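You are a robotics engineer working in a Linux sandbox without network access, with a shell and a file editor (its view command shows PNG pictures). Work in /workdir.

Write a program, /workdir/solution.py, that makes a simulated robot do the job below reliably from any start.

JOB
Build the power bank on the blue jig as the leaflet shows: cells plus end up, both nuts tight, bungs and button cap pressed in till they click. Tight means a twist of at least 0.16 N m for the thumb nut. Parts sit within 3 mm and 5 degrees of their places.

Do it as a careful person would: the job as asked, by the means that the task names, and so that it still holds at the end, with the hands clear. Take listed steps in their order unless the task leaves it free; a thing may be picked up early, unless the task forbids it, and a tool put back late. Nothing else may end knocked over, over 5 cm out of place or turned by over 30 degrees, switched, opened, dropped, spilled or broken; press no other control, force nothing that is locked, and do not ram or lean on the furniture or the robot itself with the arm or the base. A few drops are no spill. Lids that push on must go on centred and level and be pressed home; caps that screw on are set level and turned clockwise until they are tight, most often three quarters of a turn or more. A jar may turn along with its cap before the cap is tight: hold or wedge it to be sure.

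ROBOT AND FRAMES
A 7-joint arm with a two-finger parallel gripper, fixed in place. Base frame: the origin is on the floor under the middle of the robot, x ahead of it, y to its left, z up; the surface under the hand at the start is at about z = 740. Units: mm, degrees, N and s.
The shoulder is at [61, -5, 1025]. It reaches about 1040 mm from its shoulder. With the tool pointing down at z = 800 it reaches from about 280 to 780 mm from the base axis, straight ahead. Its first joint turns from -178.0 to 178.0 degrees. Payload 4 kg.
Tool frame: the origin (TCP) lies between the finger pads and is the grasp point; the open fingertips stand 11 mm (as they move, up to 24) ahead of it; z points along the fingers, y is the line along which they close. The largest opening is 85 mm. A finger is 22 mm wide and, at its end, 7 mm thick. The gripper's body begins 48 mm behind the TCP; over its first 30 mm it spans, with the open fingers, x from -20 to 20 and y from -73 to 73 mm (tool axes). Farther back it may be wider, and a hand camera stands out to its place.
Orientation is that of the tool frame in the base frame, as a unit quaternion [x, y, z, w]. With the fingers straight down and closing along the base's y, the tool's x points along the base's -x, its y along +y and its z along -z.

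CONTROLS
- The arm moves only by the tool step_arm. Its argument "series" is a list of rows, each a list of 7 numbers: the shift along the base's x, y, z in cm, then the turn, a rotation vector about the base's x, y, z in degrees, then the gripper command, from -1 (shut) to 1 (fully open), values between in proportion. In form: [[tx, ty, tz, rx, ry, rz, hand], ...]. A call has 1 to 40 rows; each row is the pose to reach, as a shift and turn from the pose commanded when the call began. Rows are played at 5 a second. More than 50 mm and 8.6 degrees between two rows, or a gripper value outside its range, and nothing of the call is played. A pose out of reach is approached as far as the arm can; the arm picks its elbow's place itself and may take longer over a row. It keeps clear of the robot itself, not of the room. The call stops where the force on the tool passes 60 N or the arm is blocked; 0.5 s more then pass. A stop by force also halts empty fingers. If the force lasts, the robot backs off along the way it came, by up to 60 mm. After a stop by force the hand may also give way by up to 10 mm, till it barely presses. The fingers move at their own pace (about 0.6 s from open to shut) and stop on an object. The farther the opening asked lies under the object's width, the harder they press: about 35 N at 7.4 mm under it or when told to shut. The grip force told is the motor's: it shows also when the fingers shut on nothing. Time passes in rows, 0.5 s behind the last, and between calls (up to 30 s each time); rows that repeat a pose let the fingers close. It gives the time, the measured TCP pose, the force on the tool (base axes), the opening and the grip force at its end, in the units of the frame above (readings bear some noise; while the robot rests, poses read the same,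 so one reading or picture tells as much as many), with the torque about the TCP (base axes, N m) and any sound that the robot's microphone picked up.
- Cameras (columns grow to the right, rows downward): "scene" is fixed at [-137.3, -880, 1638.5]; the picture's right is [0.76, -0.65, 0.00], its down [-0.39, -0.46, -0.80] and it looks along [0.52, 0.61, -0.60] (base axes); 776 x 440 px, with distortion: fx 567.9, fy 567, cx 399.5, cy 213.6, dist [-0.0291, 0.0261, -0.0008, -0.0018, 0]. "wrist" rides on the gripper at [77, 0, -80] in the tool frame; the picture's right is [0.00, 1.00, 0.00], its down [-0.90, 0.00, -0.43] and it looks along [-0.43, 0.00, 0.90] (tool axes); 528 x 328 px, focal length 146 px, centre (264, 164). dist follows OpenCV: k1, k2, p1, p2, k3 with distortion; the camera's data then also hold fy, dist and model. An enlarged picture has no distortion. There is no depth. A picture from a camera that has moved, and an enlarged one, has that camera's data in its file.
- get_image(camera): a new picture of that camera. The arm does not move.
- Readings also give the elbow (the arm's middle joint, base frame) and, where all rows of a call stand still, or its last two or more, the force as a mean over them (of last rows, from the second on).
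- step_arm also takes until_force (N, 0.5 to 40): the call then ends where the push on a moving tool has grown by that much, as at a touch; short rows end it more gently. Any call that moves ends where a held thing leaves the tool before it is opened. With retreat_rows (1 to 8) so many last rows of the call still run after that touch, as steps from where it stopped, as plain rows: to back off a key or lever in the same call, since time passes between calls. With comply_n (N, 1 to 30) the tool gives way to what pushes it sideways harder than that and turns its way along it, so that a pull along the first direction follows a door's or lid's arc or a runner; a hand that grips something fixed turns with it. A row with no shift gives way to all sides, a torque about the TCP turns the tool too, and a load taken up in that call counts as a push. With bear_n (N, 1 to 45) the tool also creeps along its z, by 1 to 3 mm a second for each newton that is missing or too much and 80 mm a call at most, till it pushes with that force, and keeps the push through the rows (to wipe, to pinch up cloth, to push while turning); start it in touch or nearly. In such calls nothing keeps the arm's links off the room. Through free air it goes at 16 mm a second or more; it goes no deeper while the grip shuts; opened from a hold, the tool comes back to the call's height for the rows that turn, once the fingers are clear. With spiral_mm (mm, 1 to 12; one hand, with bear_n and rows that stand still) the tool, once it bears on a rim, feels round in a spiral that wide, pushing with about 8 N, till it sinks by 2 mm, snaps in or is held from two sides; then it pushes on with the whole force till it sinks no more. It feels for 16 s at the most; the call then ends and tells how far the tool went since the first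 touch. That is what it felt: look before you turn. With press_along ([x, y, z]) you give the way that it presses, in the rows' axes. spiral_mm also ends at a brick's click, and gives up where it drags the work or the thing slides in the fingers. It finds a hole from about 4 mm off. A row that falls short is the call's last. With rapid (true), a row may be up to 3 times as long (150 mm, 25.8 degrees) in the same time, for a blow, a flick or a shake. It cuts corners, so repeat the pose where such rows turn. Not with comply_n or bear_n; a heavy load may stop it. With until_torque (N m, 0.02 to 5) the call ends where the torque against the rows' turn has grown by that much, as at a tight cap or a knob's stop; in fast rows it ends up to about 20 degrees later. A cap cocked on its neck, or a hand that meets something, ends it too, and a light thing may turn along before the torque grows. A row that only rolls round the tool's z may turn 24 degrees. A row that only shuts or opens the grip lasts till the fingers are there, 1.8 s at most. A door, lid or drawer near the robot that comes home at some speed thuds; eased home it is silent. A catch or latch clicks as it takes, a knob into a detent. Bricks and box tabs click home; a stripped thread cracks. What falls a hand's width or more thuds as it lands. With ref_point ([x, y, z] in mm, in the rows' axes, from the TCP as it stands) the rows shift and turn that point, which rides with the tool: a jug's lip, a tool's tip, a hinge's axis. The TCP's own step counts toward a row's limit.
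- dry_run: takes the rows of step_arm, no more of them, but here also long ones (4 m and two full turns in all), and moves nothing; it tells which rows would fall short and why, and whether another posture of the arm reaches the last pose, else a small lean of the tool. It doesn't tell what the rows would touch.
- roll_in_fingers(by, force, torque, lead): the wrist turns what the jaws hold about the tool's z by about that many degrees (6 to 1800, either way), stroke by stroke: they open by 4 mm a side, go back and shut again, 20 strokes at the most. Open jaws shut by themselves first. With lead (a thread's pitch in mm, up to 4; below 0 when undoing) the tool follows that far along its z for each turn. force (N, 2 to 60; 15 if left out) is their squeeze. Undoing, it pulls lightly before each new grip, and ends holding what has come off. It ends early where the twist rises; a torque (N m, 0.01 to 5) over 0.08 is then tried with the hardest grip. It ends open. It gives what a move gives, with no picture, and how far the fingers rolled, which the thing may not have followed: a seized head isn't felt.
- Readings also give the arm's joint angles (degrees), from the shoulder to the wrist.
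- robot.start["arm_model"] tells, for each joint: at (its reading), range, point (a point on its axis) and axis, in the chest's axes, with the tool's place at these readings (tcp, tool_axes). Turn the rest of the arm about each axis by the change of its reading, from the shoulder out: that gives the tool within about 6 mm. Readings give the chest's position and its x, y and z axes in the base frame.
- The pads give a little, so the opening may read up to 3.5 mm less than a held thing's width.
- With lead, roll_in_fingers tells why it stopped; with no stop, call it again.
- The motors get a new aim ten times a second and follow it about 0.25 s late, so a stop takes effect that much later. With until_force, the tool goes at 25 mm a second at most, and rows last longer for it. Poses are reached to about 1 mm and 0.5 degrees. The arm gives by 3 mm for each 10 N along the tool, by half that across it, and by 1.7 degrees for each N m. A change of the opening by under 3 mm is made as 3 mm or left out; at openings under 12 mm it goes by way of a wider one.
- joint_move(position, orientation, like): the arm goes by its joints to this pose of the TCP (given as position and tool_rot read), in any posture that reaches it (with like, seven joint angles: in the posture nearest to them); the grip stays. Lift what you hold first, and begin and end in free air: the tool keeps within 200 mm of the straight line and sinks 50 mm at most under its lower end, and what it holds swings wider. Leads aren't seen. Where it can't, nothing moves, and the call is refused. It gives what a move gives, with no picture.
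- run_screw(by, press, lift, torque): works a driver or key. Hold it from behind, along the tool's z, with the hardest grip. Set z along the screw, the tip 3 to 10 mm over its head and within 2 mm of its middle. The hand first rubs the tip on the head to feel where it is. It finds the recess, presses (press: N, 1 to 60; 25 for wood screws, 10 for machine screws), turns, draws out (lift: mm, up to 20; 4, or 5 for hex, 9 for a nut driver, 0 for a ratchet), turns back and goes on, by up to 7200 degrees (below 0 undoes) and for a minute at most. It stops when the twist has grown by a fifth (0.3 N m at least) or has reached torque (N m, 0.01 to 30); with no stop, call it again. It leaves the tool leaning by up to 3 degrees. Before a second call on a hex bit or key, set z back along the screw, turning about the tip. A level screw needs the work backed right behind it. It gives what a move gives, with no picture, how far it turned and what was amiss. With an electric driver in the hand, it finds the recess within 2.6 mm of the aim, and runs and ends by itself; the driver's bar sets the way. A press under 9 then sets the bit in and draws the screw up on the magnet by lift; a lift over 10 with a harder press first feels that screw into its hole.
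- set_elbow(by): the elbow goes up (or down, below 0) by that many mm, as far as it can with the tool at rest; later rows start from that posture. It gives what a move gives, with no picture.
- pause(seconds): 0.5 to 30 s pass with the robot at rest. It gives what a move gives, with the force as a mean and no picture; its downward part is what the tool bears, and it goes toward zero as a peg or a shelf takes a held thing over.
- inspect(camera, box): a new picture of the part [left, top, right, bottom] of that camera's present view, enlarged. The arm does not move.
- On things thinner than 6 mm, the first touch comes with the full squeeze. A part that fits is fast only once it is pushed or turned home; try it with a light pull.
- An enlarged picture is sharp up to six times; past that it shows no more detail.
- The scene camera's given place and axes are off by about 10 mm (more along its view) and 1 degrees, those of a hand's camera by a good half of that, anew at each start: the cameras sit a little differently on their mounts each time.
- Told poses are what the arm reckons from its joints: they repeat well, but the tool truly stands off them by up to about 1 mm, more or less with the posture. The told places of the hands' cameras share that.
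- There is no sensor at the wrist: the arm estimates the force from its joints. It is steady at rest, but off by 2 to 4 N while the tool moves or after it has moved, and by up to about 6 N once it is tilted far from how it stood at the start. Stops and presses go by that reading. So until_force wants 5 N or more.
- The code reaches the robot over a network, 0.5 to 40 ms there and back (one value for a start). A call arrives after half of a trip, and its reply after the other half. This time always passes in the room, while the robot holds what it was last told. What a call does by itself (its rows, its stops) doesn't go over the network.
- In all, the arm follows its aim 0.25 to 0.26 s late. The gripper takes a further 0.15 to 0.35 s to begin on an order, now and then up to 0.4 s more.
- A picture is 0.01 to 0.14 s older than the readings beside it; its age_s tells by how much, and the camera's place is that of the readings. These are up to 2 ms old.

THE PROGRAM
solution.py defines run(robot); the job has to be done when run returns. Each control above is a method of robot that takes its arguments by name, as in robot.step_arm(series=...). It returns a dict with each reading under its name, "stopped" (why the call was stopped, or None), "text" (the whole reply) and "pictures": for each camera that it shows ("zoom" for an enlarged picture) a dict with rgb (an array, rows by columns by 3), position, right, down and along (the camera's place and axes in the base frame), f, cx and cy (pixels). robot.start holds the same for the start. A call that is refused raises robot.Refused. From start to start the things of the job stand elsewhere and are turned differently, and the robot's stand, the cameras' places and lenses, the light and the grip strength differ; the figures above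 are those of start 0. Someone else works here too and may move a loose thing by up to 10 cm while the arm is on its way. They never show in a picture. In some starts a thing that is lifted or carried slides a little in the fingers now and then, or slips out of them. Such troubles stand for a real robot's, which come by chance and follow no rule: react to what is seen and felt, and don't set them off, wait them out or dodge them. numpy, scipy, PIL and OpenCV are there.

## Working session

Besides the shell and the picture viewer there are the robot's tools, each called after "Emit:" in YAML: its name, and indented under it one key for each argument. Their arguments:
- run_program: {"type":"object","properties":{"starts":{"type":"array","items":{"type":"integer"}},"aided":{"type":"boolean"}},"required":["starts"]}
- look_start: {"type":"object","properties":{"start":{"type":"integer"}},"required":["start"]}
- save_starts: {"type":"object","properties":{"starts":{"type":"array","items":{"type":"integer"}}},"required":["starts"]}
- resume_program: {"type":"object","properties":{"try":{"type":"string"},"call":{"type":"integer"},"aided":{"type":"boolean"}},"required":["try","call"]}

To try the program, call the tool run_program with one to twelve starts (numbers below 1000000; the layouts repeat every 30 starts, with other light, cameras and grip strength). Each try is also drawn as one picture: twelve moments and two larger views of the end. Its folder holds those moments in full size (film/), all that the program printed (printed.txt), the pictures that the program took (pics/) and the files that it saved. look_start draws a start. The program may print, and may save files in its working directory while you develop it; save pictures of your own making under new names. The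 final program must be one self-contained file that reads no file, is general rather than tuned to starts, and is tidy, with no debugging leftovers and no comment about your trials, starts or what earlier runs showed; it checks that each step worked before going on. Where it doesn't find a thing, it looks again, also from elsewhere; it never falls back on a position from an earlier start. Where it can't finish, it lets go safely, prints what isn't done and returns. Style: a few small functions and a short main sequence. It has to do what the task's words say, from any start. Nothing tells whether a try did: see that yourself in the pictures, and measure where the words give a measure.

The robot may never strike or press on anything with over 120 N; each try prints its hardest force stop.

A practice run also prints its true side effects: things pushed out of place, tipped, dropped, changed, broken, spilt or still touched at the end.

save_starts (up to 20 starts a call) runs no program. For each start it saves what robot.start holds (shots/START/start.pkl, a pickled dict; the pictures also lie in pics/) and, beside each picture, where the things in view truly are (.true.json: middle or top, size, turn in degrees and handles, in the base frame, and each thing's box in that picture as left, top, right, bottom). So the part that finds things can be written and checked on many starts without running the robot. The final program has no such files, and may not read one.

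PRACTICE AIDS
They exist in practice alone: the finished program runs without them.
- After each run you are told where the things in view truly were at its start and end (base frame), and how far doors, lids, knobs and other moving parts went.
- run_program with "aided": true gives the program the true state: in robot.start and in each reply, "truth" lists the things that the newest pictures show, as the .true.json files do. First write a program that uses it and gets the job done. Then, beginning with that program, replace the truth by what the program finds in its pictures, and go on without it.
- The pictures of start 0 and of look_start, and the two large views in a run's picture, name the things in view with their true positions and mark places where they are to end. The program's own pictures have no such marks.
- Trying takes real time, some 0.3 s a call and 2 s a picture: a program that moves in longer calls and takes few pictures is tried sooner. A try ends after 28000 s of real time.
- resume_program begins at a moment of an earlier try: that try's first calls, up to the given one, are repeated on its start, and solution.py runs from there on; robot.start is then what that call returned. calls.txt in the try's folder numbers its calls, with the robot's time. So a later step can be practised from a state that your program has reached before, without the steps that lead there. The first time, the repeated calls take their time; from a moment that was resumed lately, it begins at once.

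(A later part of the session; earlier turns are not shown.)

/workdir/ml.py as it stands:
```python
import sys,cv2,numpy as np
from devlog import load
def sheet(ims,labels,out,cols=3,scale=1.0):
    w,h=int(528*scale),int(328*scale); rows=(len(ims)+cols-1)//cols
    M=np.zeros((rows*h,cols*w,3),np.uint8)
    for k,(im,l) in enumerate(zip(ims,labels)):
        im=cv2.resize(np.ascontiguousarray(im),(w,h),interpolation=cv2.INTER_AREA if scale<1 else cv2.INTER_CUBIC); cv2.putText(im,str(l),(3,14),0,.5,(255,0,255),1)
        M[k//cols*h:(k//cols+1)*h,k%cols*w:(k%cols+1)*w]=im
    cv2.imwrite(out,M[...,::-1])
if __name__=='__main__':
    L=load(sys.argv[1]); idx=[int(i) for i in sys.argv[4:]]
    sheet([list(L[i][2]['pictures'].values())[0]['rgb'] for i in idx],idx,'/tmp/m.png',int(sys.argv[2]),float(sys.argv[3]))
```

```bash
cd /workdir && cat src/30_view.py src/40_find.py
```

```text
# ---------------------------------------------------------------- the hand camera

MOUNT = np.array([[0, -0.90286, -0.42993, 77], [1, 0, 0, 0],
                  [0, -0.42993, 0.90286, -80], [0, 0, 0, 1]])
FOCAL, PICTURE = 145.6, np.array([528.0, 328.0])
RIM, MARK, HOLE = range(3)


class Camera:
    """The hand camera, with its place on the hand and the colour that it gives the table."""

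    def __init__(self, arm):
        self.arm, self.mount, self.white = arm, MOUNT, np.ones(3, np.float32)

    def look(self, point, width):
        """An enlarged picture that is about `width` mm wide at the point."""
        x, y, z = carry(inv(self.arm.pose @ self.mount), point)
        half = PICTURE / 2 * np.clip(width * FOCAL / z / PICTURE[0], 1 / 7, 1)
        middle = np.clip(PICTURE / 2 + FOCAL * np.array([x, y]) / z, half, PICTURE - half)
        box = np.r_[middle - half, middle + half].tolist()
        reply = self.arm.robot.inspect(camera="wrist", box=box)
        return View(self, reply["pictures"]["zoom"])

    def station(self, point, distance, turned=0, lean=0, aside=0):
        """A tool pose within reach that has the point in clear view, that far ahead and aside."""
        poses = []
        for more in range(-60, 51, 5):
            pose = tool_pose(point, bearing(point) + turned, lean)
            outward = frame(turn=(0, 0, bearing(point)))[:3, 1]
            pose = nudged(pose, turn=-more * outward) @ frame((-70, aside, 80 - distance))
            poses.append((strain(pose) + abs(more) / 100, pose))
        return min(poses, key=lambda pair: pair[0])[1]


class View:
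    """A picture with the pose of the tool that took it."""

    def __init__(self, camera, picture):
        self.camera, self.tones = camera, {}
        self.focal, self.centre = picture["f"], np.array([picture["cx"], picture["cy"]]) - 0.5
        self.rgb = cv2.GaussianBlur(picture["rgb"].astype(np.float32), (0, 0), 0.8)
        axes = np.array([picture["right"], picture["down"], picture["along"]]).T
        self.tool = frame(camera.arm.pose[:3, 3],
                          Rotation.from_matrix(axes @ MOUNT[:3, :3].T).as_rotvec(degrees=True))
        self.screens = [faces(carry(self.tool, list(product(*box.T))))
                        for box in hand_boxes(camera.arm.opening)[:9]]

    def behind(self, solids):
        """The same view, aware that these solids hide what is behind them."""
        view = copy(self)
        view.screens = self.screens[:9] + [faces(solid) for solid in solids]
        return view

    @property
    def eye(self):
        return self.tool @ self.camera.mount

    def project(self, points):
        seen = carry(inv(self.eye), points)
        return seen[..., :2] / np.maximum(seen[..., 2:], 1) * self.focal + self.centre

    def scale(self, point):
        """Pixels to the mm at a point."""
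        return self.focal / max(carry(inv(self.eye), point)[2], 1)

    def shows(self, points, margin=3):
        """Which of the points are in the picture and not hidden."""
        pixels, eye = self.project(points), self.eye[:3, 3]
        seen = (pixels > margin).all(1) & (pixels < PICTURE - 1 - margin).all(1)
        for planes in self.screens:
            slope = (points - eye) @ planes[:, :3].T + 1e-9
            cut = (0.2 - planes[:, :3] @ eye - planes[:, 3]) / slope
            enter, leave = np.where(slope < 0, cut, 0).max(1), np.where(slope > 0, cut, 1).min(1)
            seen &= enter > np.minimum(leave, 0.99)
        return seen

    def tone(self, kind):
        """How much each pixel has the colour of this kind."""
        if kind.colour not in self.tones:
            blown = ((self.rgb.max(2) > 245) & (self.rgb.min(2) > 185))[..., None]
            self.tones[kind.colour] = kind.colour(np.where(blown, 1.3, self.rgb / self.camera.white))
        return self.tones[kind.colour]

    def outline(self, kind, pose, count):
        """Points on the model's edges, their normals in the picture, and the sorts of edge."""
        loops, rims, eye = [], len(kind.bodies), carry(inv(pose), self.eye[:3, 3])
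        for k, points in enumerate(kind.bodies + kind.marks + kind.holes):
            pixels = self.project(carry(pose, points)).astype(np.float32)
            facing = np.cross(points[7] - points[0], points[14] - points[7])
            if len(points) > 28 or angle(facing, eye - points[0]) < 72:
                hull = cv2.convexHull(pixels, returnPoints=False)[:, 0]
                hull = np.r_[hull, hull[0]]
                steps = np.diff(pixels[hull], axis=0)
                sides = np.maximum(norm(steps, axis=1), 1e-6)
                sort = RIM if k < rims else MARK if k < rims + len(kind.marks) else HOLE
                loops.append((points[hull], pixels[hull[1:]], sides,
                              steps[:, ::-1] * (1, -1) / sides[:, None], sort))
        gap = sum(loop[2].sum() for loop in loops) / count
        found = []
        for k, (points, _, sides, normals, sort) in enumerate(loops):
            ends = np.r_[0, np.cumsum(sides)]
            number = max(int(ends[-1] / gap * (2 if sort == HOLE else 1)), 6)
            along = (np.arange(number) + 0.5) * ends[-1] / number
            side = np.searchsorted(ends, along) - 1
            share = ((along - ends[side]) / sides[side])[:, None]
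            spots = points[side] * (1 - share) + points[side + 1] * share
            keep = np.ones(number, bool)
            for _, corners, _, outward, _ in (loops[:k] + loops[k + 1:rims]) * (sort == RIM):
                offsets = self.project(carry(pose, spots))[:, None] - corners
                keep &= (offsets * outward).sum(2).max(1) > -0.5
            found.append((spots[keep], normals[side][keep], np.full(keep.sum(), sort)))
        return [np.concatenate(column) for column in zip(*found)]

    def edges(self, kind, pose, reach):
        """Pairs points of the model with the picture's edges up to `reach` pixels from them."""
        points, normals, sort = self.outline(kind, pose, 160)
        seen = self.shows(carry(pose, points))
        points, normals, sort = points[seen], normals[seen], sort[seen]
        pixels = self.project(carry(pose, points))
        if not len(points):
            return points, pixels, normals, np.zeros(0)
        offsets = np.arange(-int(2 * reach) - 5, int(2 * reach) + 6) / 2
        line = (pixels[:, None] + offsets[:, None] * normals[:, None]).astype(np.float32)
        colours = sample(self.rgb, line)
        slope = norm(colours[:, 5:-3] - colours[:, 3:-5], axis=2)
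        weight = slope / (slope + 0.05 * colours[:, 4:-4].mean(2) + 2)
        aside = (normals[:, None, ::-1] * (0.75, -0.75)).astype(np.float32)
        across = norm(sample(self.rgb, line + aside) - sample(self.rgb, line - aside), axis=2)
        weight /= 1 + (across[:, 4:-4] / (slope + 1e-3)) ** 2
        weight[sort == HOLE] *= (colours[:, 5:-3] > colours[:, 3:-5]).mean(2)[sort == HOLE]
        if kind.colour:
            tone = sample(self.tone(kind), line)
            weight[sort == RIM] *= np.clip(2 * (tone[:, :-8] - tone[:, 8:]), 0.25, 1)[sort == RIM]
        offsets = offsets[5:-5]
        before, peak, after = slope[:, :-2], slope[:, 1:-1], slope[:, 2:]
        weight = weight[:, 1:-1] * ((peak >= before) & (peak > after))
        best = np.arange(len(points)), np.argmax(
            weight * np.sqrt(peak) * np.exp(-(offsets / reach) ** 2), axis=1)
        fine = (before - after)[best] / np.minimum((before - 2 * peak + after)[best], -1e-6)
        pixels += (offsets[best[1]] + np.clip(fine, -1, 1) / 4)[:, None] * normals
        return points, pixels, normals, weight[best]

    def evidence(self, kind, shrink):
        """For 16 ways of the normal, maps of the edges of each sort."""
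        def small(picture):
            return cv2.resize(picture, None, fx=shrink, fy=shrink, interpolation=cv2.INTER_AREA)

        def slopes(picture):
            return [cv2.Sobel(picture, -1, x, 1 - x) / 8 for x in (1, 0)]

        rgb = small(self.rgb)
        across, down = slopes(rgb / (cv2.blur(rgb.mean(2), (3, 3))[..., None] + 40)
                              * np.float32(0.25) + np.log(rgb + 20) * np.float32(0.75))
        xx, xy, yy = (across * across).sum(2), (across * down).sum(2), (down * down).sum(2)
        strength = np.sqrt(xx + yy)
        tone = slopes(small(self.tone(kind))) if kind.colour else None
        maps = np.zeros((3, 16, *strength.shape), np.float32)
        for way in range(16):
            c, s = np.float32(np.cos(way * np.pi / 8)), np.float32(np.sin(way * np.pi / 8))
            share = (c * c * xx + 2 * c * s * xy + s * s * yy) / (xx + yy + 1e-9)
            edge = share ** 3 * strength / (strength + 0.06)
            gate = np.clip(-6 * (c * tone[0] + s * tone[1]), 0.25, 1) if tone else 1
            rising = c * across[..., 1] + s * down[..., 1] > 0
            for sort, layer in ((RIM, edge * gate), (MARK, edge), (HOLE, edge * rising)):
                maps[sort, way] = cv2.GaussianBlur(layer, (3, 3), 0)
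        return np.pad(maps, ((0, 0), (0, 0), (1, 1), (1, 1)), constant_values=0.12)


def sample(picture, places):
    return cv2.remap(picture, places, None, cv2.INTER_LINEAR, borderMode=cv2.BORDER_REPLICATE)


# ---------------------------------------------------------------- finding and measuring things

RESTING = (20, 20, 1.0, 0.5, 0.5, 20)  # how far a pose may be off: shifts, then turns
TIPPED = (20, 20, 5, 20, 20, 20)


def adjust(kind, views, place, slack, reaches):
    """Finds the numbers for which the pose `place(numbers)` best fits the pictures' edges."""
    numbers, firmness = np.zeros(len(slack)), np.diag(1 / np.square(slack))
    for reach in reaches:
        pairs = [(view, *view.edges(kind, place(numbers), reach)) for view in views]

        def misses(values):
            pose = place(values)
            return np.concatenate([((view.project(carry(pose, points)) - pixels) * normals).sum(1)
                                   for view, points, pixels, normals, _ in pairs])

        weight = np.concatenate([pair[-1] for pair in pairs]) ** 2
        miss = misses(numbers)
        slope = np.array([misses(numbers + 0.01 * unit) - miss for unit in np.eye(len(slack))]) * 100
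        change = np.zeros(len(slack))
        for _ in range(5):
            trust = weight / (1 + (3 * (miss + change @ slope) / reach) ** 2) / reach
            change = -np.linalg.solve(slope * trust @ slope.T + firmness,
                                      slope @ (trust * miss) + firmness @ numbers)
        numbers = numbers + change
    return place(numbers)


def rate(kind, pose, views):
    """How well the pictures bear out the model's outline on all of its sides, from 0 to 1.
    Each picture may be a little off, as the arm's poses are."""
    borne, wanted = np.zeros(8), np.zeros(8)
    for view in views:
        reach = max(1.5, 0.6 * view.scale(pose[:3, 3]))
        own = adjust(kind, [view], lambda numbers: nudged(pose, view.eye[:3, :2] @ numbers),
                     (0.2, 0.2), (2 * reach, reach)[:2 * len(views) - 2])
        points, pixels, normals, weight = view.edges(kind, own, reach)
        miss = ((view.project(carry(own, points)) - pixels) * normals).sum(1)
        sides = np.cos(np.radians(heading(normals)[:, None] - np.arange(0, 360, 45))).clip(0) ** 4
        borne += weight * np.exp(-(miss / reach) ** 2) @ sides
        wanted += sides.sum(0)
    return np.exp(np.log((borne + 0.25) / (wanted + 1) + 0.04).mean())


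def fit(thing, views, slack=RESTING, off=2.0, axes=np.eye(3)):
    """The thing moved onto its edges from up to `off` mm away; the slack is along `axes`."""
    kind, pivot = thing.kind, thing.pose @ frame(thing.kind.middle)

    def place(numbers):
        return nudged(pivot, axes @ numbers[:3], axes @ numbers[3:]) @ frame(-kind.middle)

    widest = max(2.5, off * max(view.scale(thing.middle) for view in views))
    pose = adjust(kind, views, place, slack, np.geomspace(widest, max(1.5, widest / 6), 5))
    if len(views) == 1 and slack not in (RESTING, TIPPED): show(views[0], thing, Thing(kind, pose))  # DBG
    return Thing(kind, pose, rate(kind, pose, views))


def scan(kind, views, poses, shifts, step):
    """Scores every pose at every shift, coarsely."""
    middle = carry(poses[0], kind.middle)
    scores = np.zeros((len(poses), len(shifts)))
    for view in views:
        shrink = min(1.0, 1.2 / step / view.scale(middle))
        maps = view.evidence(kind, shrink)
        moves = view.project(middle + shifts) - view.project(middle)
        for score, pose in zip(scores, poses):
            points, normals, sort = view.outline(kind, pose, 48)
            at = np.rint((view.project(carry(pose, points)) + moves[:, None] + 0.5) * shrink + 0.5)
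            at = np.clip(at, 0, np.array(maps.shape[:1:-1]) - 1).astype(int)
            way = np.rint(heading(normals) / 22.5).astype(int) % 16
            share = 1 / np.sqrt(((normals @ normals.T) ** 4).sum(1))
            score += np.sqrt(maps[sort, way, at[..., 1], at[..., 0]]) @ share / share.sum() / len(views)
    return scores ** 2


def search(kind, views, spot, span, floors, tries=3, leaning=False):
    """The likeliest way for a thing of this kind to rest within `span` mm of the spot."""
    step, poses = span / 10, []
    for rest, period in kind.rests(leaning):
        length = np.ptp(carry(rest, kind.corners), axis=0)[:2].max()
        yaws = np.linspace(0, period, int(np.radians(period) * length / step / 3.5) + 1, False)
        poses += [frame((*spot[:2], floors[0]), (0, 0, yaw)) @ rest for yaw in yaws
                  if kind is not LEAFLET or abs(yaw - 90) < 40]
    grid = np.linspace(-span, span, 21)
    shifts = np.array(list(product(np.subtract(floors, floors[0]), grid, grid)))[:, ::-1]
    scores = scan(kind, views, poses, shifts, step).reshape(len(poses), len(floors), -1)
    tops, picks = scores.max(2), []
    for k, level in zip(*np.unravel_index(np.argsort(-tops, axis=None), tops.shape)):
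        pose = nudged(poses[k], shifts[level * scores.shape[2] + scores[k, level].argmax()])
        if len(picks) == tries * len(floors) or tops[k, level] < 0.7 * tops.max():
            break
        if all(level != other or norm(turn_between(pose, near)) > 25 for other, near in picks):
            picks.append((level, pose))
    return best_of(fit(Thing(kind, pose), views, TIPPED if leaning else RESTING, 2 * step + leaning)
                   for _, pose in picks)


def best_of(things):
    return max(things, key=lambda thing: thing.score, default=None)


def upside_down(thing, views):
    """Whether the pictures show the thing's badge on its underside rather than on its top."""
    kind, vote = thing.kind, 0
    for view, (pose, sign) in product(views, ((thing.pose, 1), (thing.pose @ kind.flip, -1))):
        points = carry(pose, kind.badge)
        facing = np.cos(np.radians(angle(pose[:3, 2], view.eye[:3, 3] - points[0])))
        tones = sample(view.tone(kind), view.project(points)[None].astype(np.float32))[0]
        vote += sign * max(facing - 0.1, 0) * (0.5 - tones) @ view.shows(points)
    say("vote", vote / len(kind.badge))  # DBG
    return vote < 0


def measure(guess, views, floors):
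    """How a thing near the guess rests, whether flat on a floor or leaning on something.
    The ends of a nut look alike, so it keeps those of the guess."""
    kind, spot, span = guess.kind, guess.middle, 7 + 0.05 * max(guess.kind.size)
    flat = search(kind, views, spot, span, floors, 4)
    flat = best_of(fit(start, views) for start in (*flat.shifts(), guess.levelled()))
    tipped = [fit(flat, views, TIPPED, 3)]
    if flat.score < 0.65 and kind.size[0] < 30:
        tipped += [search(kind, views, spot, span, floors[:1], 8, leaning=True)]
    elif flat.score < 0.55:
        tipped += [fit(start, views, TIPPED, 6) for start in flat.tilts()]
    tipped = fit(best_of(tipped), views, TIPPED, 2)
    flat = best_of([flat, fit(tipped.levelled(), views)])
    say("measure", desc(flat), desc(tipped))  # DBG
    [show(view, flat, tipped) for view in views]  # DBG
    best = tipped if tipped.score > flat.score + 0.05 else flat
    if (kind.badge is not None and upside_down(best, views)
            or kind is NUT and best.pose[:3, 2] @ guess.pose[:3, 2] < -0.5):
        best.pose = best.pose @ kind.flip
    return best


def hints(kind, view, z, known):
    """How much each pixel suggests a thing of this kind, outside of the known solids."""
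    if kind.colour in (None, pale):
        size = int(26 * view.focal / (view.eye[2, 3] - z)) | 1
        light, window = np.log(view.rgb[..., 1] + 20), np.ones((size, size), np.uint8)
        picture = 3 * (cv2.morphologyEx(light, cv2.MORPH_CLOSE, window)
                       - cv2.morphologyEx(light, cv2.MORPH_OPEN, window))
    else:
        picture = view.tone(kind) ** 2
    for solid in known:
        pixels = cv2.convexHull(view.project(solid).clip(-9999, 9999).astype(np.int32))
        cv2.fillConvexPoly(picture, pixels, 0)
        cv2.polylines(picture, [pixels], True, 0, 5)
    return np.minimum(picture, 1)


def spots(kind, views, area, z, known):
    """Places in the area (least and greatest x, y) where such a thing may be, the likeliest first."""
    corner, size = area[0], ((area[1] - area[0]) / 2).astype(int)
    total, cover = np.zeros((2, size[1], size[0]), np.float32)
    for view in views:
        lens = np.array([[view.focal, 0, view.centre[0]], [0, view.focal, view.centre[1]], [0, 0, 1]])
        warp = lens @ inv(view.eye)[:3] @ [[2, 0, corner[0]], [0, 2, corner[1]], [0, 0, z], [0, 0, 1]]
        picture = hints(kind, view, z, known)
        for layer, source in ((total, picture), (cover, np.ones_like(picture))):
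            layer += cv2.warpPerspective(source, warp, tuple(map(int, size)),
                                         flags=cv2.INTER_LINEAR | cv2.WARP_INVERSE_MAP)
    radius = max(kind.size[:2]) / 4
    heat = cv2.GaussianBlur(total / np.maximum(cover, 1), (0, 0), radius * 0.6)
    least = 0.02 * kind.size[1] / kind.size[0]
    while heat.max() > max(least, 0):
        _, top, _, at = cv2.minMaxLoc(heat)
        least = max(least, top * 0.08)
        cv2.circle(heat, at, int(radius * 1.5) + 2, 0, -1)
        yield np.r_[corner + 2 * np.array(at), z]


def calibrate(camera, jig, views, play):
    """Corrects the camera's place on the hand from views of the jig, whose height is known.
    The camera may turn about the TCP, and shift by about `play` mm."""
    def place(numbers):
        camera.mount = frame(numbers[4:7], numbers[7:]) @ mount
        return frame(jig.pose[:3, 3] + numbers[:3], UP * (heading(jig.pose[:3, 0]) + numbers[3]))

    mount, slack = camera.mount, (20, 20, 0.01, 5, play, play, play, 1, 1, 1)
    pose = adjust(JIG, views, place, slack, np.geomspace(4 + 4.5 * play, 1.5, 10))
    return Thing(JIG, pose, rate(JIG, pose, views))


def align(camera, view):
    """Shifts the camera's place on the hand so that it sees the open fingers where they are."""
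    fingers, view.screens = Thing(FINGERS, view.tool), []
    for off in (3, 0.5):
        fingers = fit(fingers, [view], (5, 5, 5, 0.01, 0.01, 0.01), off)
    camera.mount = inv(fingers.pose) @ view.eye
    return fingers
```

```bash
cd /workdir && cat src/50_bench.py src/60_plan.py; cat dev_solution.py; cat stress.py; cat build.py
```

```text
# ---------------------------------------------------------------- the bench

TABLE = np.array([(-345.0, -615.0), (440.0, 615.0)])  # its corners, from the jig that is fixed on it
TALLEST = 135.0


class Relief:
    """The height of the table, the walls and some solids, each grown by a margin."""

    def __init__(self, bench, solids, margin):
        self.corner = bench.area[0] - 200
        self.heights = np.full(np.ptp(TABLE, axis=0).astype(int) + 210, bench.table, np.float32)
        self.heights[-10:] = self.heights[:, -10:] = bench.table + 2000
        for solid in sorted(solids, key=lambda solid: solid[:, 2].max()):
            outline = np.rint(16 * (solid[:, :2] - self.corner)[:, ::-1]).astype(np.int32)
            cv2.fillConvexPoly(self.heights, cv2.convexHull(outline), solid[:, 2].max(), shift=4)
        window = cv2.getStructuringElement(cv2.MORPH_ELLIPSE, (2 * margin + 1,) * 2)
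        self.heights = cv2.dilate(self.heights, window)

    def depth(self, points):
        """How far each point lies under the surface."""
        at = (points[..., :2] - self.corner + 0.5).astype(int).clip(0, np.array(self.heights.shape) - 1)
        return self.heights[at[..., 0], at[..., 1]] - points[..., 2]


class Bench:
    """What is known of the table and the things on it."""

    def __init__(self, arm):
        self.arm, self.camera = arm, Camera(arm)
        self.table, self.things, self.jig, self.area = 740.0, [], None, None
        self.misses = []  # the tool's poses in grips that came to nothing

    def others(self, thing=None):
        return [other for other in self.things if other is not thing]

    def built(self, kind):
        return [thing for thing in self.things if thing.kind is kind and thing.seated]

    def loose(self, near):
        """The parts that aren't built in yet, by their distance from a point."""
        return sorted((thing for thing in self.things if thing.kind.loose and not thing.seated),
                      key=lambda thing: norm((thing.middle - near)[:2]))

    def relief(self, margin, without=None, more=()):
        solids = [solid for thing in self.others(without) for solid in thing.solids()]
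        return Relief(self, solids + list(more), margin)

    def travel(self, goal, load=np.zeros((0, 3)), opening=None):
        """Goes to a pose with the hand, and the load's points in it, passing above everything;
        tells whether it got there."""
        points = np.vstack([hand_points(int(self.arm.asked)), load])
        return self.arm.travel(goal, points, self.table + TALLEST + 15, opening)

    def glance(self, point, distance, width, turned=0, lean=0, aside=0):
        """A picture of a point from as near to that distance as the things around it allow."""
        pose = self.camera.station(point, distance, turned, lean, aside)
        if self.things:
            relief = self.relief(12)
            for farther in range(0, 200, 20):
                pose = self.camera.station(point, distance + farther, turned, lean, aside)
                if relief.depth(carry(pose, hand_points(int(WIDEST)))).max() < -20:
                    break
            else:
                pose = self.camera.station(point, distance + 100, 0, 35)
        self.travel(pose)
        return self.camera.look(point, width)

    def around(self, point, distance, width):
        """Pictures of a point from the left, from the front and from the right."""
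        return [self.glance(point, distance + more, width, 0, lean, aside * distance)
                for more, lean, aside in ((0, 10, 0.9), (30, 35, 0), (0, 10, -0.9))]

    def find_jig(self):
        """Finds the jig, and with it the table and the camera's true place on the hand."""
        for y in (0, 250, -250):
            spot = np.array([550, y, self.table])
            view = self.glance(spot, 380, 800)
            self.camera.white = np.median(view.rgb[:200].reshape(-1, 3), axis=0)
            area = spot[:2] + np.array([(-250, -400), (200, 400)])
            found = [search(JIG, [view], at, 50, [self.table])
                     for at in islice(spots(JIG, [view], area, self.table + 12, []), 4)]
            jig = best_of(found)
            if jig and jig.score > 0.3:
                views = [self.glance(jig.middle, 245, 420, turned, 10) for turned in (100, -100)]
                views += self.around(jig.middle, 270, 340)
                close = self.camera.look(self.arm.pose[:3, 3], 130)
                jig.pose[2, 3] = self.touch(np.r_[jig.middle[:2], self.table + 12]) - 12
                jig = calibrate(self.camera, jig, views + [view], 8)
                fingers = align(self.camera, close)
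                self.jig = calibrate(self.camera, jig, views + [view], 0.01)
                say("jig", desc(self.jig), fingers.score, shift_between(close.tool, fingers.pose), (self.camera.mount - MOUNT)[:3, 3], turn_between(MOUNT, self.camera.mount))  # DBG
                if min(self.jig.score, fingers.score) > 0.4:
                    self.table, self.things, self.jig.seated = self.jig.pose[2, 3], [self.jig], True
                    self.area = self.jig.middle[:2] + TABLE
                    return
        raise Trouble("the jig was not found")

    def touch(self, point):
        """The height of the surface near a point, as the shut fingers feel it."""
        tool = tool_pose(point + UP * fingertips(0), 0)
        self.travel(nudged(tool, 15 * UP), opening=0)
        height = self.arm.lower(tool, 4, 0, -4, -8)
        self.arm.move(nudged(tool, 40 * UP))
        self.arm.move(opening=WIDEST)
        return point[2] + height

    def survey(self, lean=0):
        """Pictures of the whole table."""
        places = [self.jig.pose[:3, 3] + (x, y, 0) for k, y in enumerate(range(-460, 461, 230))
                  for x in (-190, 30, 250)[::(-1) ** k]]
        return [self.glance(place, 370, 545, -bearing(place), lean) for place in places]

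    def floors(self, kind, spot):
        """The heights at which a thing near this spot could rest."""
        levels, doubt = {0}, kind.size[1] / 2 + 10
        for thing in self.things if kind.loose else ():
            if thing.gap(spot) < doubt:
                levels |= set(thing.kind.floors or [round(thing.top - self.table)] * thing.seated)
            if thing.gap(spot) < -2 * doubt and thing.kind.floors:
                levels -= {0}
        return self.table + np.array(sorted(levels))

    def buried(self, thing, guess=None):
        """Whether a find lies within something else, so that it can't be real."""
        return self.relief(0, guess).depth(thing.middle) > min(1.5, 0.1 * min(thing.kind.size))

    def discover(self, kind, views, on_things=False):
        """Things of this kind that the pictures seem to show and that are new, the best first;
        if asked, also those that lie on things among which they are hard to make out."""
        plain, known = kind.colour in (None, pale), []
        for thing in self.things:
            if thing.kind.colour is kind.colour or not (on_things or thing.kind in (JIG, TRAY, RACK)):
                known += thing.solids()
            elif plain and not on_things:
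                known += thing.solids()[thing.kind is TRAY:]
        limit, found, distinct = (50 if plain else 4 * kind.count) * (1 + on_things), [], []
        for spot in islice(spots(kind, views, self.area, self.table + kind.middle[2] + 3, known), limit):
            near = [view for view in views if view.shows(spot[None], -0.2 * kind.size[0])[0]]
            if near:
                found.append(search(kind, near, spot, 8 + 0.18 * max(kind.size), self.floors(kind, spot), 2))
        for thing in sorted(found, key=lambda thing: -thing.score):
            if all(norm((thing.middle - other.middle)[:2]) > 0.9 * kind.size[1] for other in distinct
                   ) and not self.buried(thing):
                distinct.append(thing)
        return distinct

    def take_stock(self, views):
        """Finds anew everything that isn't built in; returns the doubtful finds."""
        self.camera.white = np.median([view.rgb[::8, ::8] for view in views], axis=(0, 1, 2))
        self.things, doubtful = [thing for thing in self.things if thing.seated], []
        for kind in (LEAFLET, TRAY, RACK, SLEEVE, BAR, BOARD, CRADLE, LID, CELL, PILLAR, BUNG, CAP,
                     NUT, SPACER):
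            wanted = kind.count - len(self.built(kind))
            found = self.discover(kind, views) if wanted else []
            likely = [thing for thing in found[:wanted] if thing.score > 0.2]
            self.things += likely
            doubtful += found[len(likely):wanted + 4]
        say("stock", *[desc(thing) for thing in self.things])  # DBG
        return doubtful

    def near(self, thing):
        """The solids that may hide some of a thing."""
        return [solid for other in self.others(thing) for solid in other.solids()
                if solid[:, 2].max() > thing.bottom + 4 and norm(solid.mean(0) - thing.middle) < 300]

    def watch(self, thing):
        """A picture of a thing from where the hand is."""
        view = self.camera.look(thing.middle, 45 + 1.5 * max(thing.kind.size))
        return view.behind(self.near(thing) + thing.solids()[len(thing.kind.bodies):])

    def examine(self, thing):
        """Looks closely at a thing and measures how it rests; the score tells if it is there."""
        size = max(thing.kind.size)
        views = [view.behind(self.near(thing))
                 for view in self.around(thing.middle, 190 + 0.3 * size, 60 + 1.7 * size)]
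        return measure(thing, views, self.floors(thing.kind, thing.middle))

    def leads(self, kind, near):
        """Guesses at a part, each with the score that proves it: where such a part was last
        seen, round about there, and wherever a new survey suggests one."""
        for thing in self.loose(near):
            if thing.kind is kind:
                if thing.score:
                    yield thing, 0.4
                self.things.remove(thing)
                views = self.around(thing.middle, 330, 520)
                for on_things in (False, True):
                    for other in self.discover(kind, views, on_things)[:3]:
                        say("around", on_things, desc(other))  # DBG
                        if other.score > 0.15 + 0.07 * on_things:
                            yield other, 0.4 + 0.05 * on_things
        for lean, least in ((15, 0.4), (-15, 0.36), (0, 0.32)):
            views = self.survey(lean)
            doubtful = self.take_stock(views)
            yield from ((thing, least) for thing in self.loose(near) + doubtful if thing.kind is kind)
            yield from ((thing, least) for thing in self.discover(kind, views, True)[:4])

    def locate(self, kind, near):
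        """A loose part of this kind, freshly measured, or None; those near a point are tried first."""
        for guess, least in self.leads(kind, near):
            seen = self.examine(guess)
            if seen.score > least + 0.2 * self.buried(seen, guess):
                self.things = self.others(guess) + [seen]
                return seen
        return None

    def free_spots(self, thing):
        """Clear places on the table that the arm reaches well, the best first."""
        relief, half = self.relief(0, thing), thing.kind.size[0] / 2
        room = [cv2.distanceTransform((relief.heights < self.table + over).astype(np.uint8), cv2.DIST_L2, 5)
                for over in (1, 30)]
        places = np.dstack(np.indices(relief.heights.shape)) + relief.corner
        worth = (3 * np.minimum(room[0], 45 + half) + np.minimum(room[1], 120 + half)
                 - 0.5 * abs(norm(places - SHOULDER[:2], axis=2) - 450))
        worth[((places < self.area[0] + 70 + half) | (places > self.area[1] - 150)).any(2)] = -np.inf
        for _ in range(3):
            spot = places.reshape(-1, 2)[worth.argmax()]
            worth[norm(places - spot, axis=2) < 120] = -np.inf
            yield np.r_[spot, self.table]


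# ---------------------------------------------------------------- choosing a grip

WALL, ENTRY = 2.0, 20.0  # a lying sleeve is taken by its end wall, with a finger reaching into it
END, SWIVEL = 66, 75     # a flat part is turned over by its end, which swivels in the fingers
PIVOT = frame((END, 0, 0), (0, -SWIVEL, 0)) @ frame((-END, 0, 0))


@dataclass
class Plan:
    cost: float
    width: float
    play: float        # how much wider than the part the fingers open
    grasp: np.ndarray  # the tool as it takes the part
    held: np.ndarray   # the part in the tool frame
    goal: np.ndarray   # where the part is to go
    drop: float        # how far above that the fingers have to let go


def pinches(kind, moving_only):
    """Ways to pinch a part: a frame at the top of the line of contact with y across the part,
    the width there, the line's length, how far beside the line a pad still holds, and a cost."""
    width, low, high = kind.grip
    if kind is CRADLE and moving_only:
        return [(frame((RODS[0], 0, z), UP * yaw), 5, 30, -1, abs(yaw - 90) / 90) for z in (115, 75)
                for yaw in range(0, 180, 30)] + [(frame((0, -13, 12), ON_SIDE), 24, 26, 1, 0)]
    if kind.size[0] > 100:
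        ways = [(frame((x, 0, high)), width, high - low, 1, x / 40) for x in (0, 19, 45, END)[:3 + moving_only]]
        ways += [(frame((SLOTS[0], 0, 12)), PORT, 10, 3, 4)] * (kind is BOARD)
    else:
        ways = [(frame(UP * high), width, high - low, 1.5 if kind.period else -1, 0)]
        ways += [(frame(UP * high, UP * 90), kind.size[0], high - low, 3, 0.5)] * bool(kind.period)
        ways += [(frame((5, 0, high)), width, high - low, 1.5, 1)] * bool(kind.period and moving_only)
    if moving_only and kind is SLEEVE:
        ways += [(frame((78, 0, high), UP * 90), WALL, 0, 0, 6)]
    elif moving_only:
        flip = frame(UP * (low + high), OVER)
        ways += [(flip @ pinch, *rest) for pinch, *rest in ways if not kind.flips and rest[0] != PORT]
        ways += [(frame(kind.middle + 9 * UP), width, 18, -1, 0.5)] * (high - low > 30)
        if kind is BOARD:
            return ways + [(frame((x, -12, high / 2), ON_SIDE), high, 12, 1.5, 1.5) for x in (-END, END)]
        ways += [(frame(kind.middle, ON_SIDE) @ frame(2 * UP), kind.size[2], 4, 1.5, 1.5)]
    return ways


def holds(width, length, beside, slant):
    """Shifts of the slanted tool from a pinch's frame, each with a cost, the cheapest first."""
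    if width == WALL:
        return [(0, (slant / 16, 0, -19.4 - ENTRY))] * (abs(slant) == 45)
    line, found = np.linspace(0, length, 40), []
    for aside, back in product((0, 2, -2, 4, -4, 6, -6, 8, -8), (26, 21, 17, 14, 11, 9.5, 8, 7, 6, 5, 4, 3)):
        across = aside - line * np.sin(np.radians(slant))
        behind = back - line * np.cos(np.radians(slant))
        inside = np.minimum(11 - abs(across), np.minimum(behind, 36 - behind)) + beside
        firmness = min(1, np.clip(inside / 4, 0, 1).mean() * max(1, length / 18))
        if firmness > 0.12:
            found.append((4 * (1 - firmness) + abs(aside) / 8 + back / 200,
                          (-aside, 0, back - fingertips(width))))
    return sorted(found)


def awkward(tools):
    """What it costs to point the fingers as these poses do."""
    lean, roll = np.degrees(np.arccos(np.clip(-tools[:, 2, 2], -1, 1))), abs(tools[:, 2, 1])
    return np.where((lean > 62) | (roll > 0.6), np.inf, (lean / 42) ** 2 + 3 * roll)


def easiest(tools, extra, width, part, reliefs, drop, most):
    """Of these tool poses the one with most room, if it costs under `most`: its cost, its index,
    the fingers' play, and how far it has to stay up. The camera should see the point `part`."""
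    load, sight = strain(tools), np.linspace([*MOUNT[:3, 3], 1], [*part, 1], 30)[:-6]
    hidden = reliefs[1].depth(np.einsum("kij,nj->kni", tools, sight)) > 0
    costs = (extra + awkward(tools) + np.where(load < 1, 2 * load, np.inf) + abs(twist(tools)) / 400
             + 3 * hidden.mean(1))
    best = None
    for k, play in product(np.argsort(costs)[:24], (11, 6)):
        cost = costs[k] + (11 - play) / 5
        if cost < most:
            points = hand_points(width, width + play)
            if reliefs[0].depth(carry(tools[k], points[:900:3])).max() > drop:
                continue
            body, points = points[:, 2] < -135, carry(tools[k], points)
            depth = max(reliefs[0].depth(points).max(), reliefs[1].depth(points[body]).max()) + 0.7
            rise = max(0, depth)
            cost += rise / 6 + np.mean(reliefs[1].depth(points + rise * UP) > 0) * 12
            if depth <= drop and cost < most:
                most, best = cost, (cost, k, play, rise)
    return best


def plan_grip(bench, thing, goals, steepest, drop, moving_only=False):
    """The best way to take a thing so that it can be let go at one of the goals, or None."""
    kind, twins = thing.kind, thing.kind.twins()
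    slim = np.maximum(1 - 5 / np.array(kind.size), 0.1)
    own = [carry(thing.pose, kind.middle + slim * (body - kind.middle)) for body in kind.bodies if kind is not BOARD]
    own += thing.solids()[len(kind.bodies):] * (not moving_only)
    there = bench.relief(1, thing), bench.relief(6, thing)
    here = bench.relief(1, thing, own), there[1]
    ends = np.array([goal @ twin for goal in goals for twin in twins])
    slants = [slant for slant in (*range(-90, 91, 10), -45, 45) if abs(slant) <= steepest]
    ways, best = [], Plan(30, *[None] * 6)
    for (pinch, width, length, beside, fee), slant in product(pinches(kind, moving_only), slants):
        rolls = ((0, 9, -9, 17, -17, 25, -25) if kind is SLEEVE and moving_only and width > WALL
                 else (0, 38, -38) if width < WALL else (0,))
        starts = np.array([thing.pose @ twin @ pinch @ frame(-6 * UP, (roll, 0, 0))
                           @ frame(6 * UP) @ inv(pinch) for roll in rolls for twin in twins])
        tool, fee = pinch @ tool_pose((0, 0, 0), 0, slant), fee + abs(slant) / 25 * (not moving_only)
        least = awkward(starts @ tool).min() + awkward(ends @ tool).min()
        fees = np.repeat(np.abs(rolls) / 5, len(twins))
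        ways += [(least + fee + cost, fee + cost, width, starts, fees, tool @ frame(shift))
                 for cost, shift in holds(width, length, beside, slant) * bool(least < 30)]
    for least, cost, width, starts, fees, tool in sorted(ways, key=lambda way: way[0]):
        if least > best.cost - 0.2:
            break
        grasps = starts @ tool
        for miss in bench.misses:
            fees = fees + 2 * (abs(grasps - miss) < (0.3, 0.3, 0.3, 20)).all((1, 2))
        part, most, spread = inv(tool)[:3, 3], best.cost - cost, 10 * (width < WALL)
        take = easiest(grasps, fees, width + spread, part, here, 0, most)
        leave = take and easiest(ends @ tool, 0, width, part, there, drop, most - take[0])
        if leave:
            best = Plan(cost + take[0] + leave[0], width, (take[2] + spread, leave[2]),
                        grasps[take[1]], inv(tool), ends[leave[1]], leave[3])
    return best if best.width else None


def plan_move(bench, thing):
    """A plan to move a thing to a clear spot: upright, or else so that it is nearer to being set up."""
    def goals(turn, yaws):
        return [frame(spot, UP * (bearing(spot) + yaw)) @ kind.resting(turn) for spot in spots for yaw in yaws]

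    def set_up(thing):
        plan = plan_grip(bench, thing, goals((0, 0, 0), range(0, kind.period or 1, 30)), 90, 0.5, True)
        if plan or kind not in FLAT:
            return plan
        if thing.pose[2, 2] > -0.7:
            return plan_grip(bench, thing, goals((55, 0, 0), range(0, 360, 90)), 90, 3, True)
        return plan_grip(bench, thing, [goal @ PIVOT for goal in goals((0, 0, 0), range(0, 360, 20))], 90, 20, True)

    @lru_cache
    def lying():
        poses = goals(kind.tumbles[0], (0, 180) if kind.size[0] < 100 else (45, 90, 135))
        return [pose for pose in poses if set_up(Thing(kind, pose))] or poses

    def advance(thing):
        return set_up(thing) or plan_grip(bench, thing, lying(), 90, 5, True)

    kind, spots = thing.kind, list(bench.free_spots(thing))
    plan = advance(thing)
    if plan:
        return plan
    same_side = goals(turn_between(np.eye(4), thing.levelled().pose), range(0, 360, 60))
    plan = plan_grip(bench, thing, same_side, 90, 3, True)
    better = (plan_grip(bench, thing, [goal], 90, 3, True) for goal in same_side if advance(Thing(kind, goal)))
    return plan and next(filter(None, better), plan)


def plan_shove(bench, thing):
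    """Where to put the shut fingers beside a thing, and how to push so that it gets more room."""
    points, room = carry(thing.pose, thing.kind.corners), thing.top - thing.bottom - 3
    tight, wide, full = bench.relief(0, thing), bench.relief(25, thing), bench.relief(1)
    inward, steps, options = next(bench.free_spots(thing)) - thing.middle, np.arange(0, 91, 10), []
    for yaw, turned, lean in product(range(0, 360, 15), range(0, 360, 90), (0, 25, -25, 45, -45)):
        way = carry(frame(turn=UP * yaw), (1, 0, 0))
        tool = tool_pose(thing.middle, yaw + turned, lean) @ frame((-lean / 9, 0, -fingertips(0)))
        tips = carry(tool, list(product((-11, 11), (-7, 7), (fingertips(0), fingertips(0) - room))))
        tool = nudged(tool, way * (min(points @ way) - max(tips @ way) - 6) + UP * (thing.bottom - min(tips[:, 2])))
        hand, shifts = carry(tool, hand_points(0)[::5]), steps[:, None, None] * way
        rise, stuck = full.depth(hand).max() + 1, np.mean(tight.depth(points + shifts) > 4, axis=1)
        free = np.cumprod((stuck < stuck[0] + 0.15) & (tight.depth(hand + shifts).max(1) < max(rise, 0) + 1))
        costs = np.where(free & (steps > 10), 8 * np.mean(wide.depth(points + shifts) > 4, axis=1)
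                         + 20 * stuck + abs(steps - 40) / 25, np.inf)
        options.append((tool, (steps[costs.argmin()] + 6) * way,
                        costs.min() + angle(way, inward) / 60 + 30 * (rise > room)))
    tools, ways, costs = map(np.array, zip(*options))
    best = easiest(tools, costs, 0, (0, 0, 20), (full, bench.relief(6, thing)), room, 30)
    if not best:
        raise Trouble(f"there is no way to get at the {thing.kind.name}")
    return nudged(tools[best[1]], UP * (best[3] + 1)), ways[best[1]]


import sys,os,time,pickle,traceback
sys.path.insert(0,'/workdir')
import devlog, core, cv2
cv2.setNumThreads(1)
MODE='stress'
def run(robot):
    r=devlog.Logged(robot)
    try:
        if robot.start['time_s']<1: __import__(MODE).run(r)
        else:
            import resume; resume.run(r)
    except RuntimeError as e: print(e)
    except Exception: traceback.print_exc(file=sys.stdout)
    finally: r.save()
"""Practice only: lets carried parts fall at random, to exercise the recovery."""
import numpy as np, core as C
from devlog import say
P=dict(cradle=.3,cell=.1,pillar=.25,spacer=.35,board=.8,sleeve=.4,lid=.5,bung=.4); P['contact bar']=.4; P['thumb nut']=.3; P['button cap']=.5
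class Dropper:
    def __init__(s,robot):
        s.r=robot; s.start=robot.start; s.Refused=robot.Refused; s.left=None; s.jig=None; s.arm=None
    def __getattr__(s,n): return getattr(s.r,n)
    def step_arm(s,series,**kw):
        if s.left is None or kw or len(series)<5: 
            s.left=None if kw else s.left
            return s.r.step_arm(series=series,**kw)
        k=s.left
        if k>=20:   # fall near the jig
            d=np.linalg.norm(s.arm.aim[:2,3]+10*np.array(series)[:,:2]-s.jig[:2],axis=1); near=np.flatnonzero(d<k*3)
            if not len(near): return s.r.step_arm(series=series)
            k=int(max(0,near[0]-1)); series=series+series[-1:]*3
        elif k>len(series)-3: s.left-=len(series); s.left=max(s.left,0); return s.r.step_arm(series=series)
        s.left=None; rows=[list(r) for r in series[:k+3]]; g=rows[0][6]
        for r in rows[k:]: r[6]=min(1,g+0.55)
        s.r.step_arm(series=rows); r=dict(s.r.step_arm(series=[[0]*6+[g]]*3)); say('INJECT',r['position'],r['opening'])
        r['stopped']='injected: the held thing left the tool'; return r
def run(robot):
    d=Dropper(robot); rng=np.random.default_rng(int(robot.start['pictures']['scene']['rgb'].sum())); done=set()
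    take,let_go=C.take,C.let_go
    def take2(bench,thing,plan):
        take(bench,thing,plan); key=thing.kind.name,len(bench.built(thing.kind)); d.arm=bench.arm; d.jig=bench.jig.middle
        final=np.linalg.norm(plan.goal[:2,3]-d.jig[:2])<80
        if key not in done and final and rng.random()<P.get(thing.kind.name,.25): d.left=int(rng.integers(0,14) if rng.random()<.6 else rng.integers(25,50))
        if final: done.add(key)
    def let_go2(*a): d.left=None; let_go(*a)
    C.take,C.let_go=take2,let_go2
    C.run(d)
"""Concatenates src/*.py into core.py (development module)."""
import glob
src=''.join(open(f).read() for f in sorted(glob.glob('/workdir/src/*.py')))
open('/workdir/core.py','w').write(src.rstrip()+'\n')
print(len(src.splitlines()),'lines')
```

```bash
cd /workdir && ls runs | tail -30 && cat tt.sh && d=$(ls -d runs/027*108*) && grep -n "=====\|TROUBLE\|INJECT" $d/trace.txt | cut -c1-160 | tail -40
```

```text
024_start38
024_start39
024_start40
024_start41
024_start42
024_start45
024_start47
025_start35
026_start60
026_start61
026_start62
026_start63
026_start64
026_start65
026_start66
026_start67
026_start68
026_start69
026_start70
026_start72
027_start100
027_start101
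027_start102
027_start103
027_start104
027_start105
027_start106
027_start107
027_start108
027_start109
#!/bin/bash
# tt.sh run from-pattern count : trace with repeated 'lower' lines squeezed
f=$(ls -d runs/$1*|head -1)/trace.txt
awk -v a="$2" -v b="$3" '{n=substr($1,2)+0} n>=a&&n<=b{ if($2=="lower"){c++; if(c<=3)print; else {last=$0}} else {if(c>3)print "   ...(" c " lowers) " last; c=0; print}}' $f | cut -c1-${4:-190}
8:[62] ===== cradle 0
21:[90] ===== cell -52.5
34:[111] ===== cell -31.5
47:[131] ===== cell -10.5
54:[145] INJECT [558.7, -52.3, 958.2] 9.6
55:[146] TROUBLE injected: the held thing left the tool
90:[227] ===== cell 10.5
103:[247] ===== cell 31.5
116:[268] ===== cell 52.5
129:[289] ===== pillar -69
135:[304] INJECT [489.9, -73.3, 939.2] 2.9
136:[305] TROUBLE injected: the held thing left the tool
168:[384] ===== pillar 69
180:[405] ===== contact bar 0
193:[425] ===== spacer -69
205:[445] ===== spacer 69
219:[507] INJECT [566.7, -119.8, 919.2] 3.6
220:[508] TROUBLE injected: the held thing left the tool
252:[618] ===== board 0
265:[638] ===== sleeve 0
277:[657] ===== lid 0
283:[672] INJECT [576.2, -96.7, 914.6] 23.1
287:[680] TROUBLE it is not in its place
300:[706] ===== thumb nut -69
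306:[721] INJECT [581.4, -157.1, 915.2] 14.0
307:[722] TROUBLE injected: the held thing left the tool
328:[770] ===== thumb nut 69
347:[835] INJECT [546.5, -26.9, 915.8] 13.3
348:[836] TROUBLE injected: the held thing left the tool
373:[895] ===== button cap 0
389:[922] ===== bung -32
423:[1002] ===== bung 32
```

```bash
cd /workdir && ./tt.sh 027_start108 657 770 200; ./tt.sh 027_start108 895 925 200; ls runs/027_start108 | grep -v "^v" ; cat vs.py crop.py
```

```text
[657] confirm sleeve(546.3,-95.4,806.8 y89.9 t0.0 s0.61) [0.04, -0.2, -0.66]
[657] checkpoint 657
[657] ===== lid 0
[664] measure lid(603.1,-339.8,760.4 y88.1 t0.1 s0.65) lid(603.1,-339.8,760.4 y88.1 t0.2 s0.65)
[664] plan 1.41 32 [11, 11] drop 0 tool z [0.0, -0.0, -1.0] [-0.0, 0.0, -1.0] held [0.0, -0.0, 24.72]
[666] hover lid(603.4,-339.8,760.4 y88.1 t0.1 s0.63) [0.25, -0.04, -0.02]
[668] lower [0] end [0.13, -0.09, -0.27] False [-0.4, 0.6, -1.2] [-0.11, -0.22, -0.06] 43.7
[669] grip 32.0 39.5 [-0.2, 1.3, -1.2]
[672] INJECT [576.2, -96.7, 914.6] 23.1
[674] confirm lid(545.1,-95.1,857.0 y91.2 t0.0 s0.19) [-1.08, 0.11, 0.08]
[680] measure lid(547.7,-86.8,839.5 y89.9 t0.5 s0.31) lid(548.4,-91.6,848.4 y90.0 t32.9 s0.36)
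[680] confirm again lid(546.9,-95.5,857.3 y90.1 t0.0 s0.17) lid(548.4,-91.6,848.4 y90.0 t32.9 s0.36)
[680] TROUBLE it is not in its place
[686] around False lid(622.4,-140.5,743.9 y92.0 t0.1 s0.75)
[693] measure lid(622.4,-140.7,744.2 y91.9 t0.2 s0.65) lid(622.4,-140.7,744.3 y91.9 t2.1 s0.63)
[693] plan 4.69 32 [6, 11] drop 0 tool z [0.0, -0.0, -1.0] [-0.0, 0.0, -1.0] held [-53.0, -0.0, 24.72]
[695] hover lid(622.5,-140.7,744.1 y91.9 t0.2 s0.74) [0.01, -0.08, -0.08]
[697] lower [0] end [0.25, 0.18, -0.07] False [-1.4, -0.3, 0.0] [-0.17, -0.26, 0.06] 38.5
[698] grip 32.0 39.4 [-1.4, -0.3, -0.1]
[701] held 0.5 shift [-0.24, 0.07, 0.01] turn [0.0, -0.0, 0.02] 32.0
[701] held 0.52 shift [-0.51, 0.07, 0.3] turn [0.0, -0.09, 0.02] 32.0
[701] guide rod(546.4,-163.7,862.0 y-0.0 t0.0 s0.53) [0.09, 0.52, 0.01]
[703] lower [19, -3] end [0.02, -0.02, 0.27] True [-1.0, -0.1, 0.5] [-0.07, -0.23, 0.05] 32.0
[706] confirm lid(546.6,-95.0,857.0 y90.0 t0.0 s0.69) [0.41, 0.23, 0.07]
[706] checkpoint 706
[706] ===== thumb nut -69
[713] measure nut(652.3,-142.1,746.3 y-3.1 t0.5 s0.65) nut(652.2,-142.1,746.3 y-3.4 t2.0 s0.66)
[713] plan 1.44 22.4 [11, 11] drop 0 tool z [-0.0, 0.01, -1.0] [-0.0, 0.0, -1.0] held [0.0, -0.0, 25.36]
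[715] hover nut(652.4,-142.3,746.2 y-3.7 t0.5 s0.66) [0.13, -0.22, -0.1]
[717] lower [0] end [-0.29, -0.01, -0.03] False [-2.6, 2.3, -0.4] [-0.41, -0.37, 0.05] 33.5
[718] grip 22.9 32.1 [-2.6, 2.3, -0.4]
[721] INJECT [581.4, -157.1, 915.2] 14.0
[722] TROUBLE injected: the held thing left the tool
[728] around False nut(652.1,-141.7,746.4 y4.8 t0.1 s0.63)
[734] measure nut(652.2,-141.6,746.2 y26.4 t0.5 s0.65) nut(652.1,-141.6,746.2 y26.5 t1.8 s0.65)
[734] plan 1.5 22.4 [11, 11] drop 0 tool z [-0.0, 0.01, -1.0] [-0.0, 0.0, -1.0] held [0.0, -0.0, 25.36]
[736] hover nut(652.6,-141.4,746.2 y25.8 t0.5 s0.68) [0.46, 0.24, 0.01]
[738] lower [0] end [0.01, 0.37, 0.12] False [-0.2, 1.2, -0.8] [-0.31, -0.11, -0.03] 34.1
[739] grip 22.9 31.6 [-0.5, 1.6, -0.8]
[742] held 0.78 shift [-0.87, 0.11, 0.66] turn [0.01, 0.32, 0.0] 22.9
[742] held 0.81 shift [-0.63, 0.07, 0.45] turn [-0.01, 1.92, 0.0] 22.9
[742] guide rod(546.7,-163.9,862.0 y0.0 t0.0 s0.60) [0.33, 0.32, -0.0]
[744] lower [11, 0] end [0.52, -0.2, 10.5] True [-1.2, 1.5, 0.4] [-0.22, 0.04, -0.3] 22.9
[746] lower [10.5, 0.0] end [-0.9, 0.1, 4.0] True [-0.9, 1.1, -0.7] [-0.13, -0.07, 0.0] 22.9
[749] roll [-1.78, 0.1, 3.6] [-0.22, -0.22, 2.88]  | fingers rolled: 920.0 | strokes: 6
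[752] roll [-0.88, -3.1, 9.6] [0.68, -3.42, 8.88]  | fingers rolled: 0.0 | strokes: 0 | stopped: the grip shut on nothing
[755] roll [-1.38, 1.6, 0.3] [0.18, 1.28, -0.42]  | fingers rolled: 930.0 | strokes: 6
[758] roll [-15.48, 28.3, -1.5] [-13.92, 27.98, -2.22]  | stops so far: 1, the hardest at 63 N | stopped: the force on the tool passed its limit at 63 N (the readings are from after the stop); the com
[761] roll [-13.08, 26.7, -0.6] [-11.52, 26.38, -1.32]  | stops so far: 1, the hardest at 63 N | fingers rolled: 0.0 | strokes: 0 | stopped: the jaws are shut, and hold nothing
[764] roll [0.92, 1.1, -0.6] [2.48, 0.78, -1.32]  | stops so far: 1, the hardest at 63 N | fingers rolled: 326.0 | strokes: 4 | stopped: the twist at the wrist rose to the torque asked for
[767] roll [-1.98, 0.8, 1.2] [-0.42, 0.48, 0.48]  | stops so far: 1, the hardest at 63 N | fingers rolled: 2.0 | strokes: 2 | stopped: the twist at the wrist rose to the torque asked for
[770] confirm nut(546.0,-162.9,865.0 y90.0 t0.0 s0.71) [-0.35, 1.37, -1.93]
[770] checkpoint 770
[770] ===== thumb nut 69
[895] confirm nut(544.9,-25.4,865.4 y90.0 t0.0 s0.70) [-1.23, 0.84, -1.57]
[895] checkpoint 895
[895] ===== button cap 0
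[901] measure cap(695.5,-110.0,748.3 y7.4 t0.1 s0.60) cap(695.6,-110.0,748.2 y8.5 t0.8 s0.60)
[901] plan 2.87 14 [11, 11] drop 0 tool z [0.0, -0.0, -1.0] [-0.0, 0.0, -1.0] held [0.0, -0.0, 34.99]
[903] hover cap(695.9,-109.9,748.2 y7.3 t0.1 s0.63) [0.43, 0.12, -0.05]
[905] lower [0] end [-0.08, -0.24, -0.19] False [-0.9, 2.0, -0.1] [-0.42, -0.12, -0.04] 25.2
[906] grip 14.0 30.7 [-1.0, 2.1, -0.4]
[909] held 0.6 shift [-0.11, 0.05, 0.08] turn [-0.0, -0.02, -0.0] 14.0
[909] held 0.64 shift [-0.72, 0.1, 0.6] turn [-0.0, -1.68, 0.0] 14.0
[909] guide lid(546.6,-93.9,856.9 y90.1 t0.0 s0.71) [0.41, 1.29, -0.02]
[912] lower [6.5, -1.0] end [0.61, 0.01, -0.72] False [1.1, 0.3, -0.4] [-0.24, 0.09, 0.0] 14.0
[913] press [-1.19, -1.09, -0.82] : [-2.0, -1.4, 0.1]
[917] lower [7, 3, -2] end [-0.1, -0.1, 5.2] True [-0.6, -0.2, 0.5] [-0.05, -0.1, -0.11] 0.0
[918] fingertips [3.6, -0.8, 4.4] None [-7.2, 2.4, 44.9] None
[922] confirm cap(547.3,-94.2,862.1 y90.0 t0.0 s0.66) [1.06, 1.03, -0.54]
[922] checkpoint 922
[922] ===== bung -32
calls.txt
checkpoints.pkl
film
film.png
log.pkl
pics
printed.txt
solution.py
trace.txt
"""vs.py run cols scale names... : sheet of annotated views"""
import sys,glob,cv2
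from ml import sheet
d=sorted(glob.glob('/workdir/runs/'+sys.argv[1]+'*'))[0]; F=[]
for a in sys.argv[4:]:
    lo,_,hi=a.partition('-'); F+=[f for f in sorted(glob.glob(d+'/v*.jpg')) if int(lo)<=int(f[-10:-6])<=int(hi or lo)]
sheet([cv2.imread(f)[...,::-1] for f in F],[f[-10:-4] for f in F],'/tmp/m.png',int(sys.argv[2]),float(sys.argv[3]))
"""crop.py px cols run:call[:k] ... : enlarged raw crops of the 3 views before a call"""
import sys; sys.path.insert(0,'/workdir')
from off import *
px,cols=int(sys.argv[1]),int(sys.argv[2]); ims=[];nm=[]; cache={}
for a in sys.argv[3:]:
    run,n,*k=a.split(':'); n=int(n)
    if run not in cache: cache={run:bench_at(run)}
    b,V=cache[run]
    for j in [j for j in sorted(V) if j<=n][-int(k[0] if k else 3):]:
        ims.append(cv2.resize(cv2.getRectSubPix(V[j].raw,(px,px*328//528),(264.,164.)),(528,328),interpolation=cv2.INTER_CUBIC)); nm.append(f'{run[-2:]}:{j}')
sheet(ims,nm,'/tmp/m.png',cols,min(1,2.4/cols))
```

```bash
cd /workdir && rm -f /tmp/m.png && python crop.py 400 3 027_start108:664 027_start108:693 && cat runs/027_start108/printed.txt | tail -30
```

```text
cell: injected: the held thing left the tool; trying again
pillar: injected: the held thing left the tool; trying again
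spacer: injected: the held thing left the tool; trying again
lid: it is not in its place; trying again
thumb nut: injected: the held thing left the tool; trying again
thumb nut: injected: the held thing left the tool; trying again
No click was heard from the button cap.
No click was heard from the bung.
No click was heard from the bung.
Done.
real time 3852 cpu 478 MB 386 calls 1078 pics 303
```

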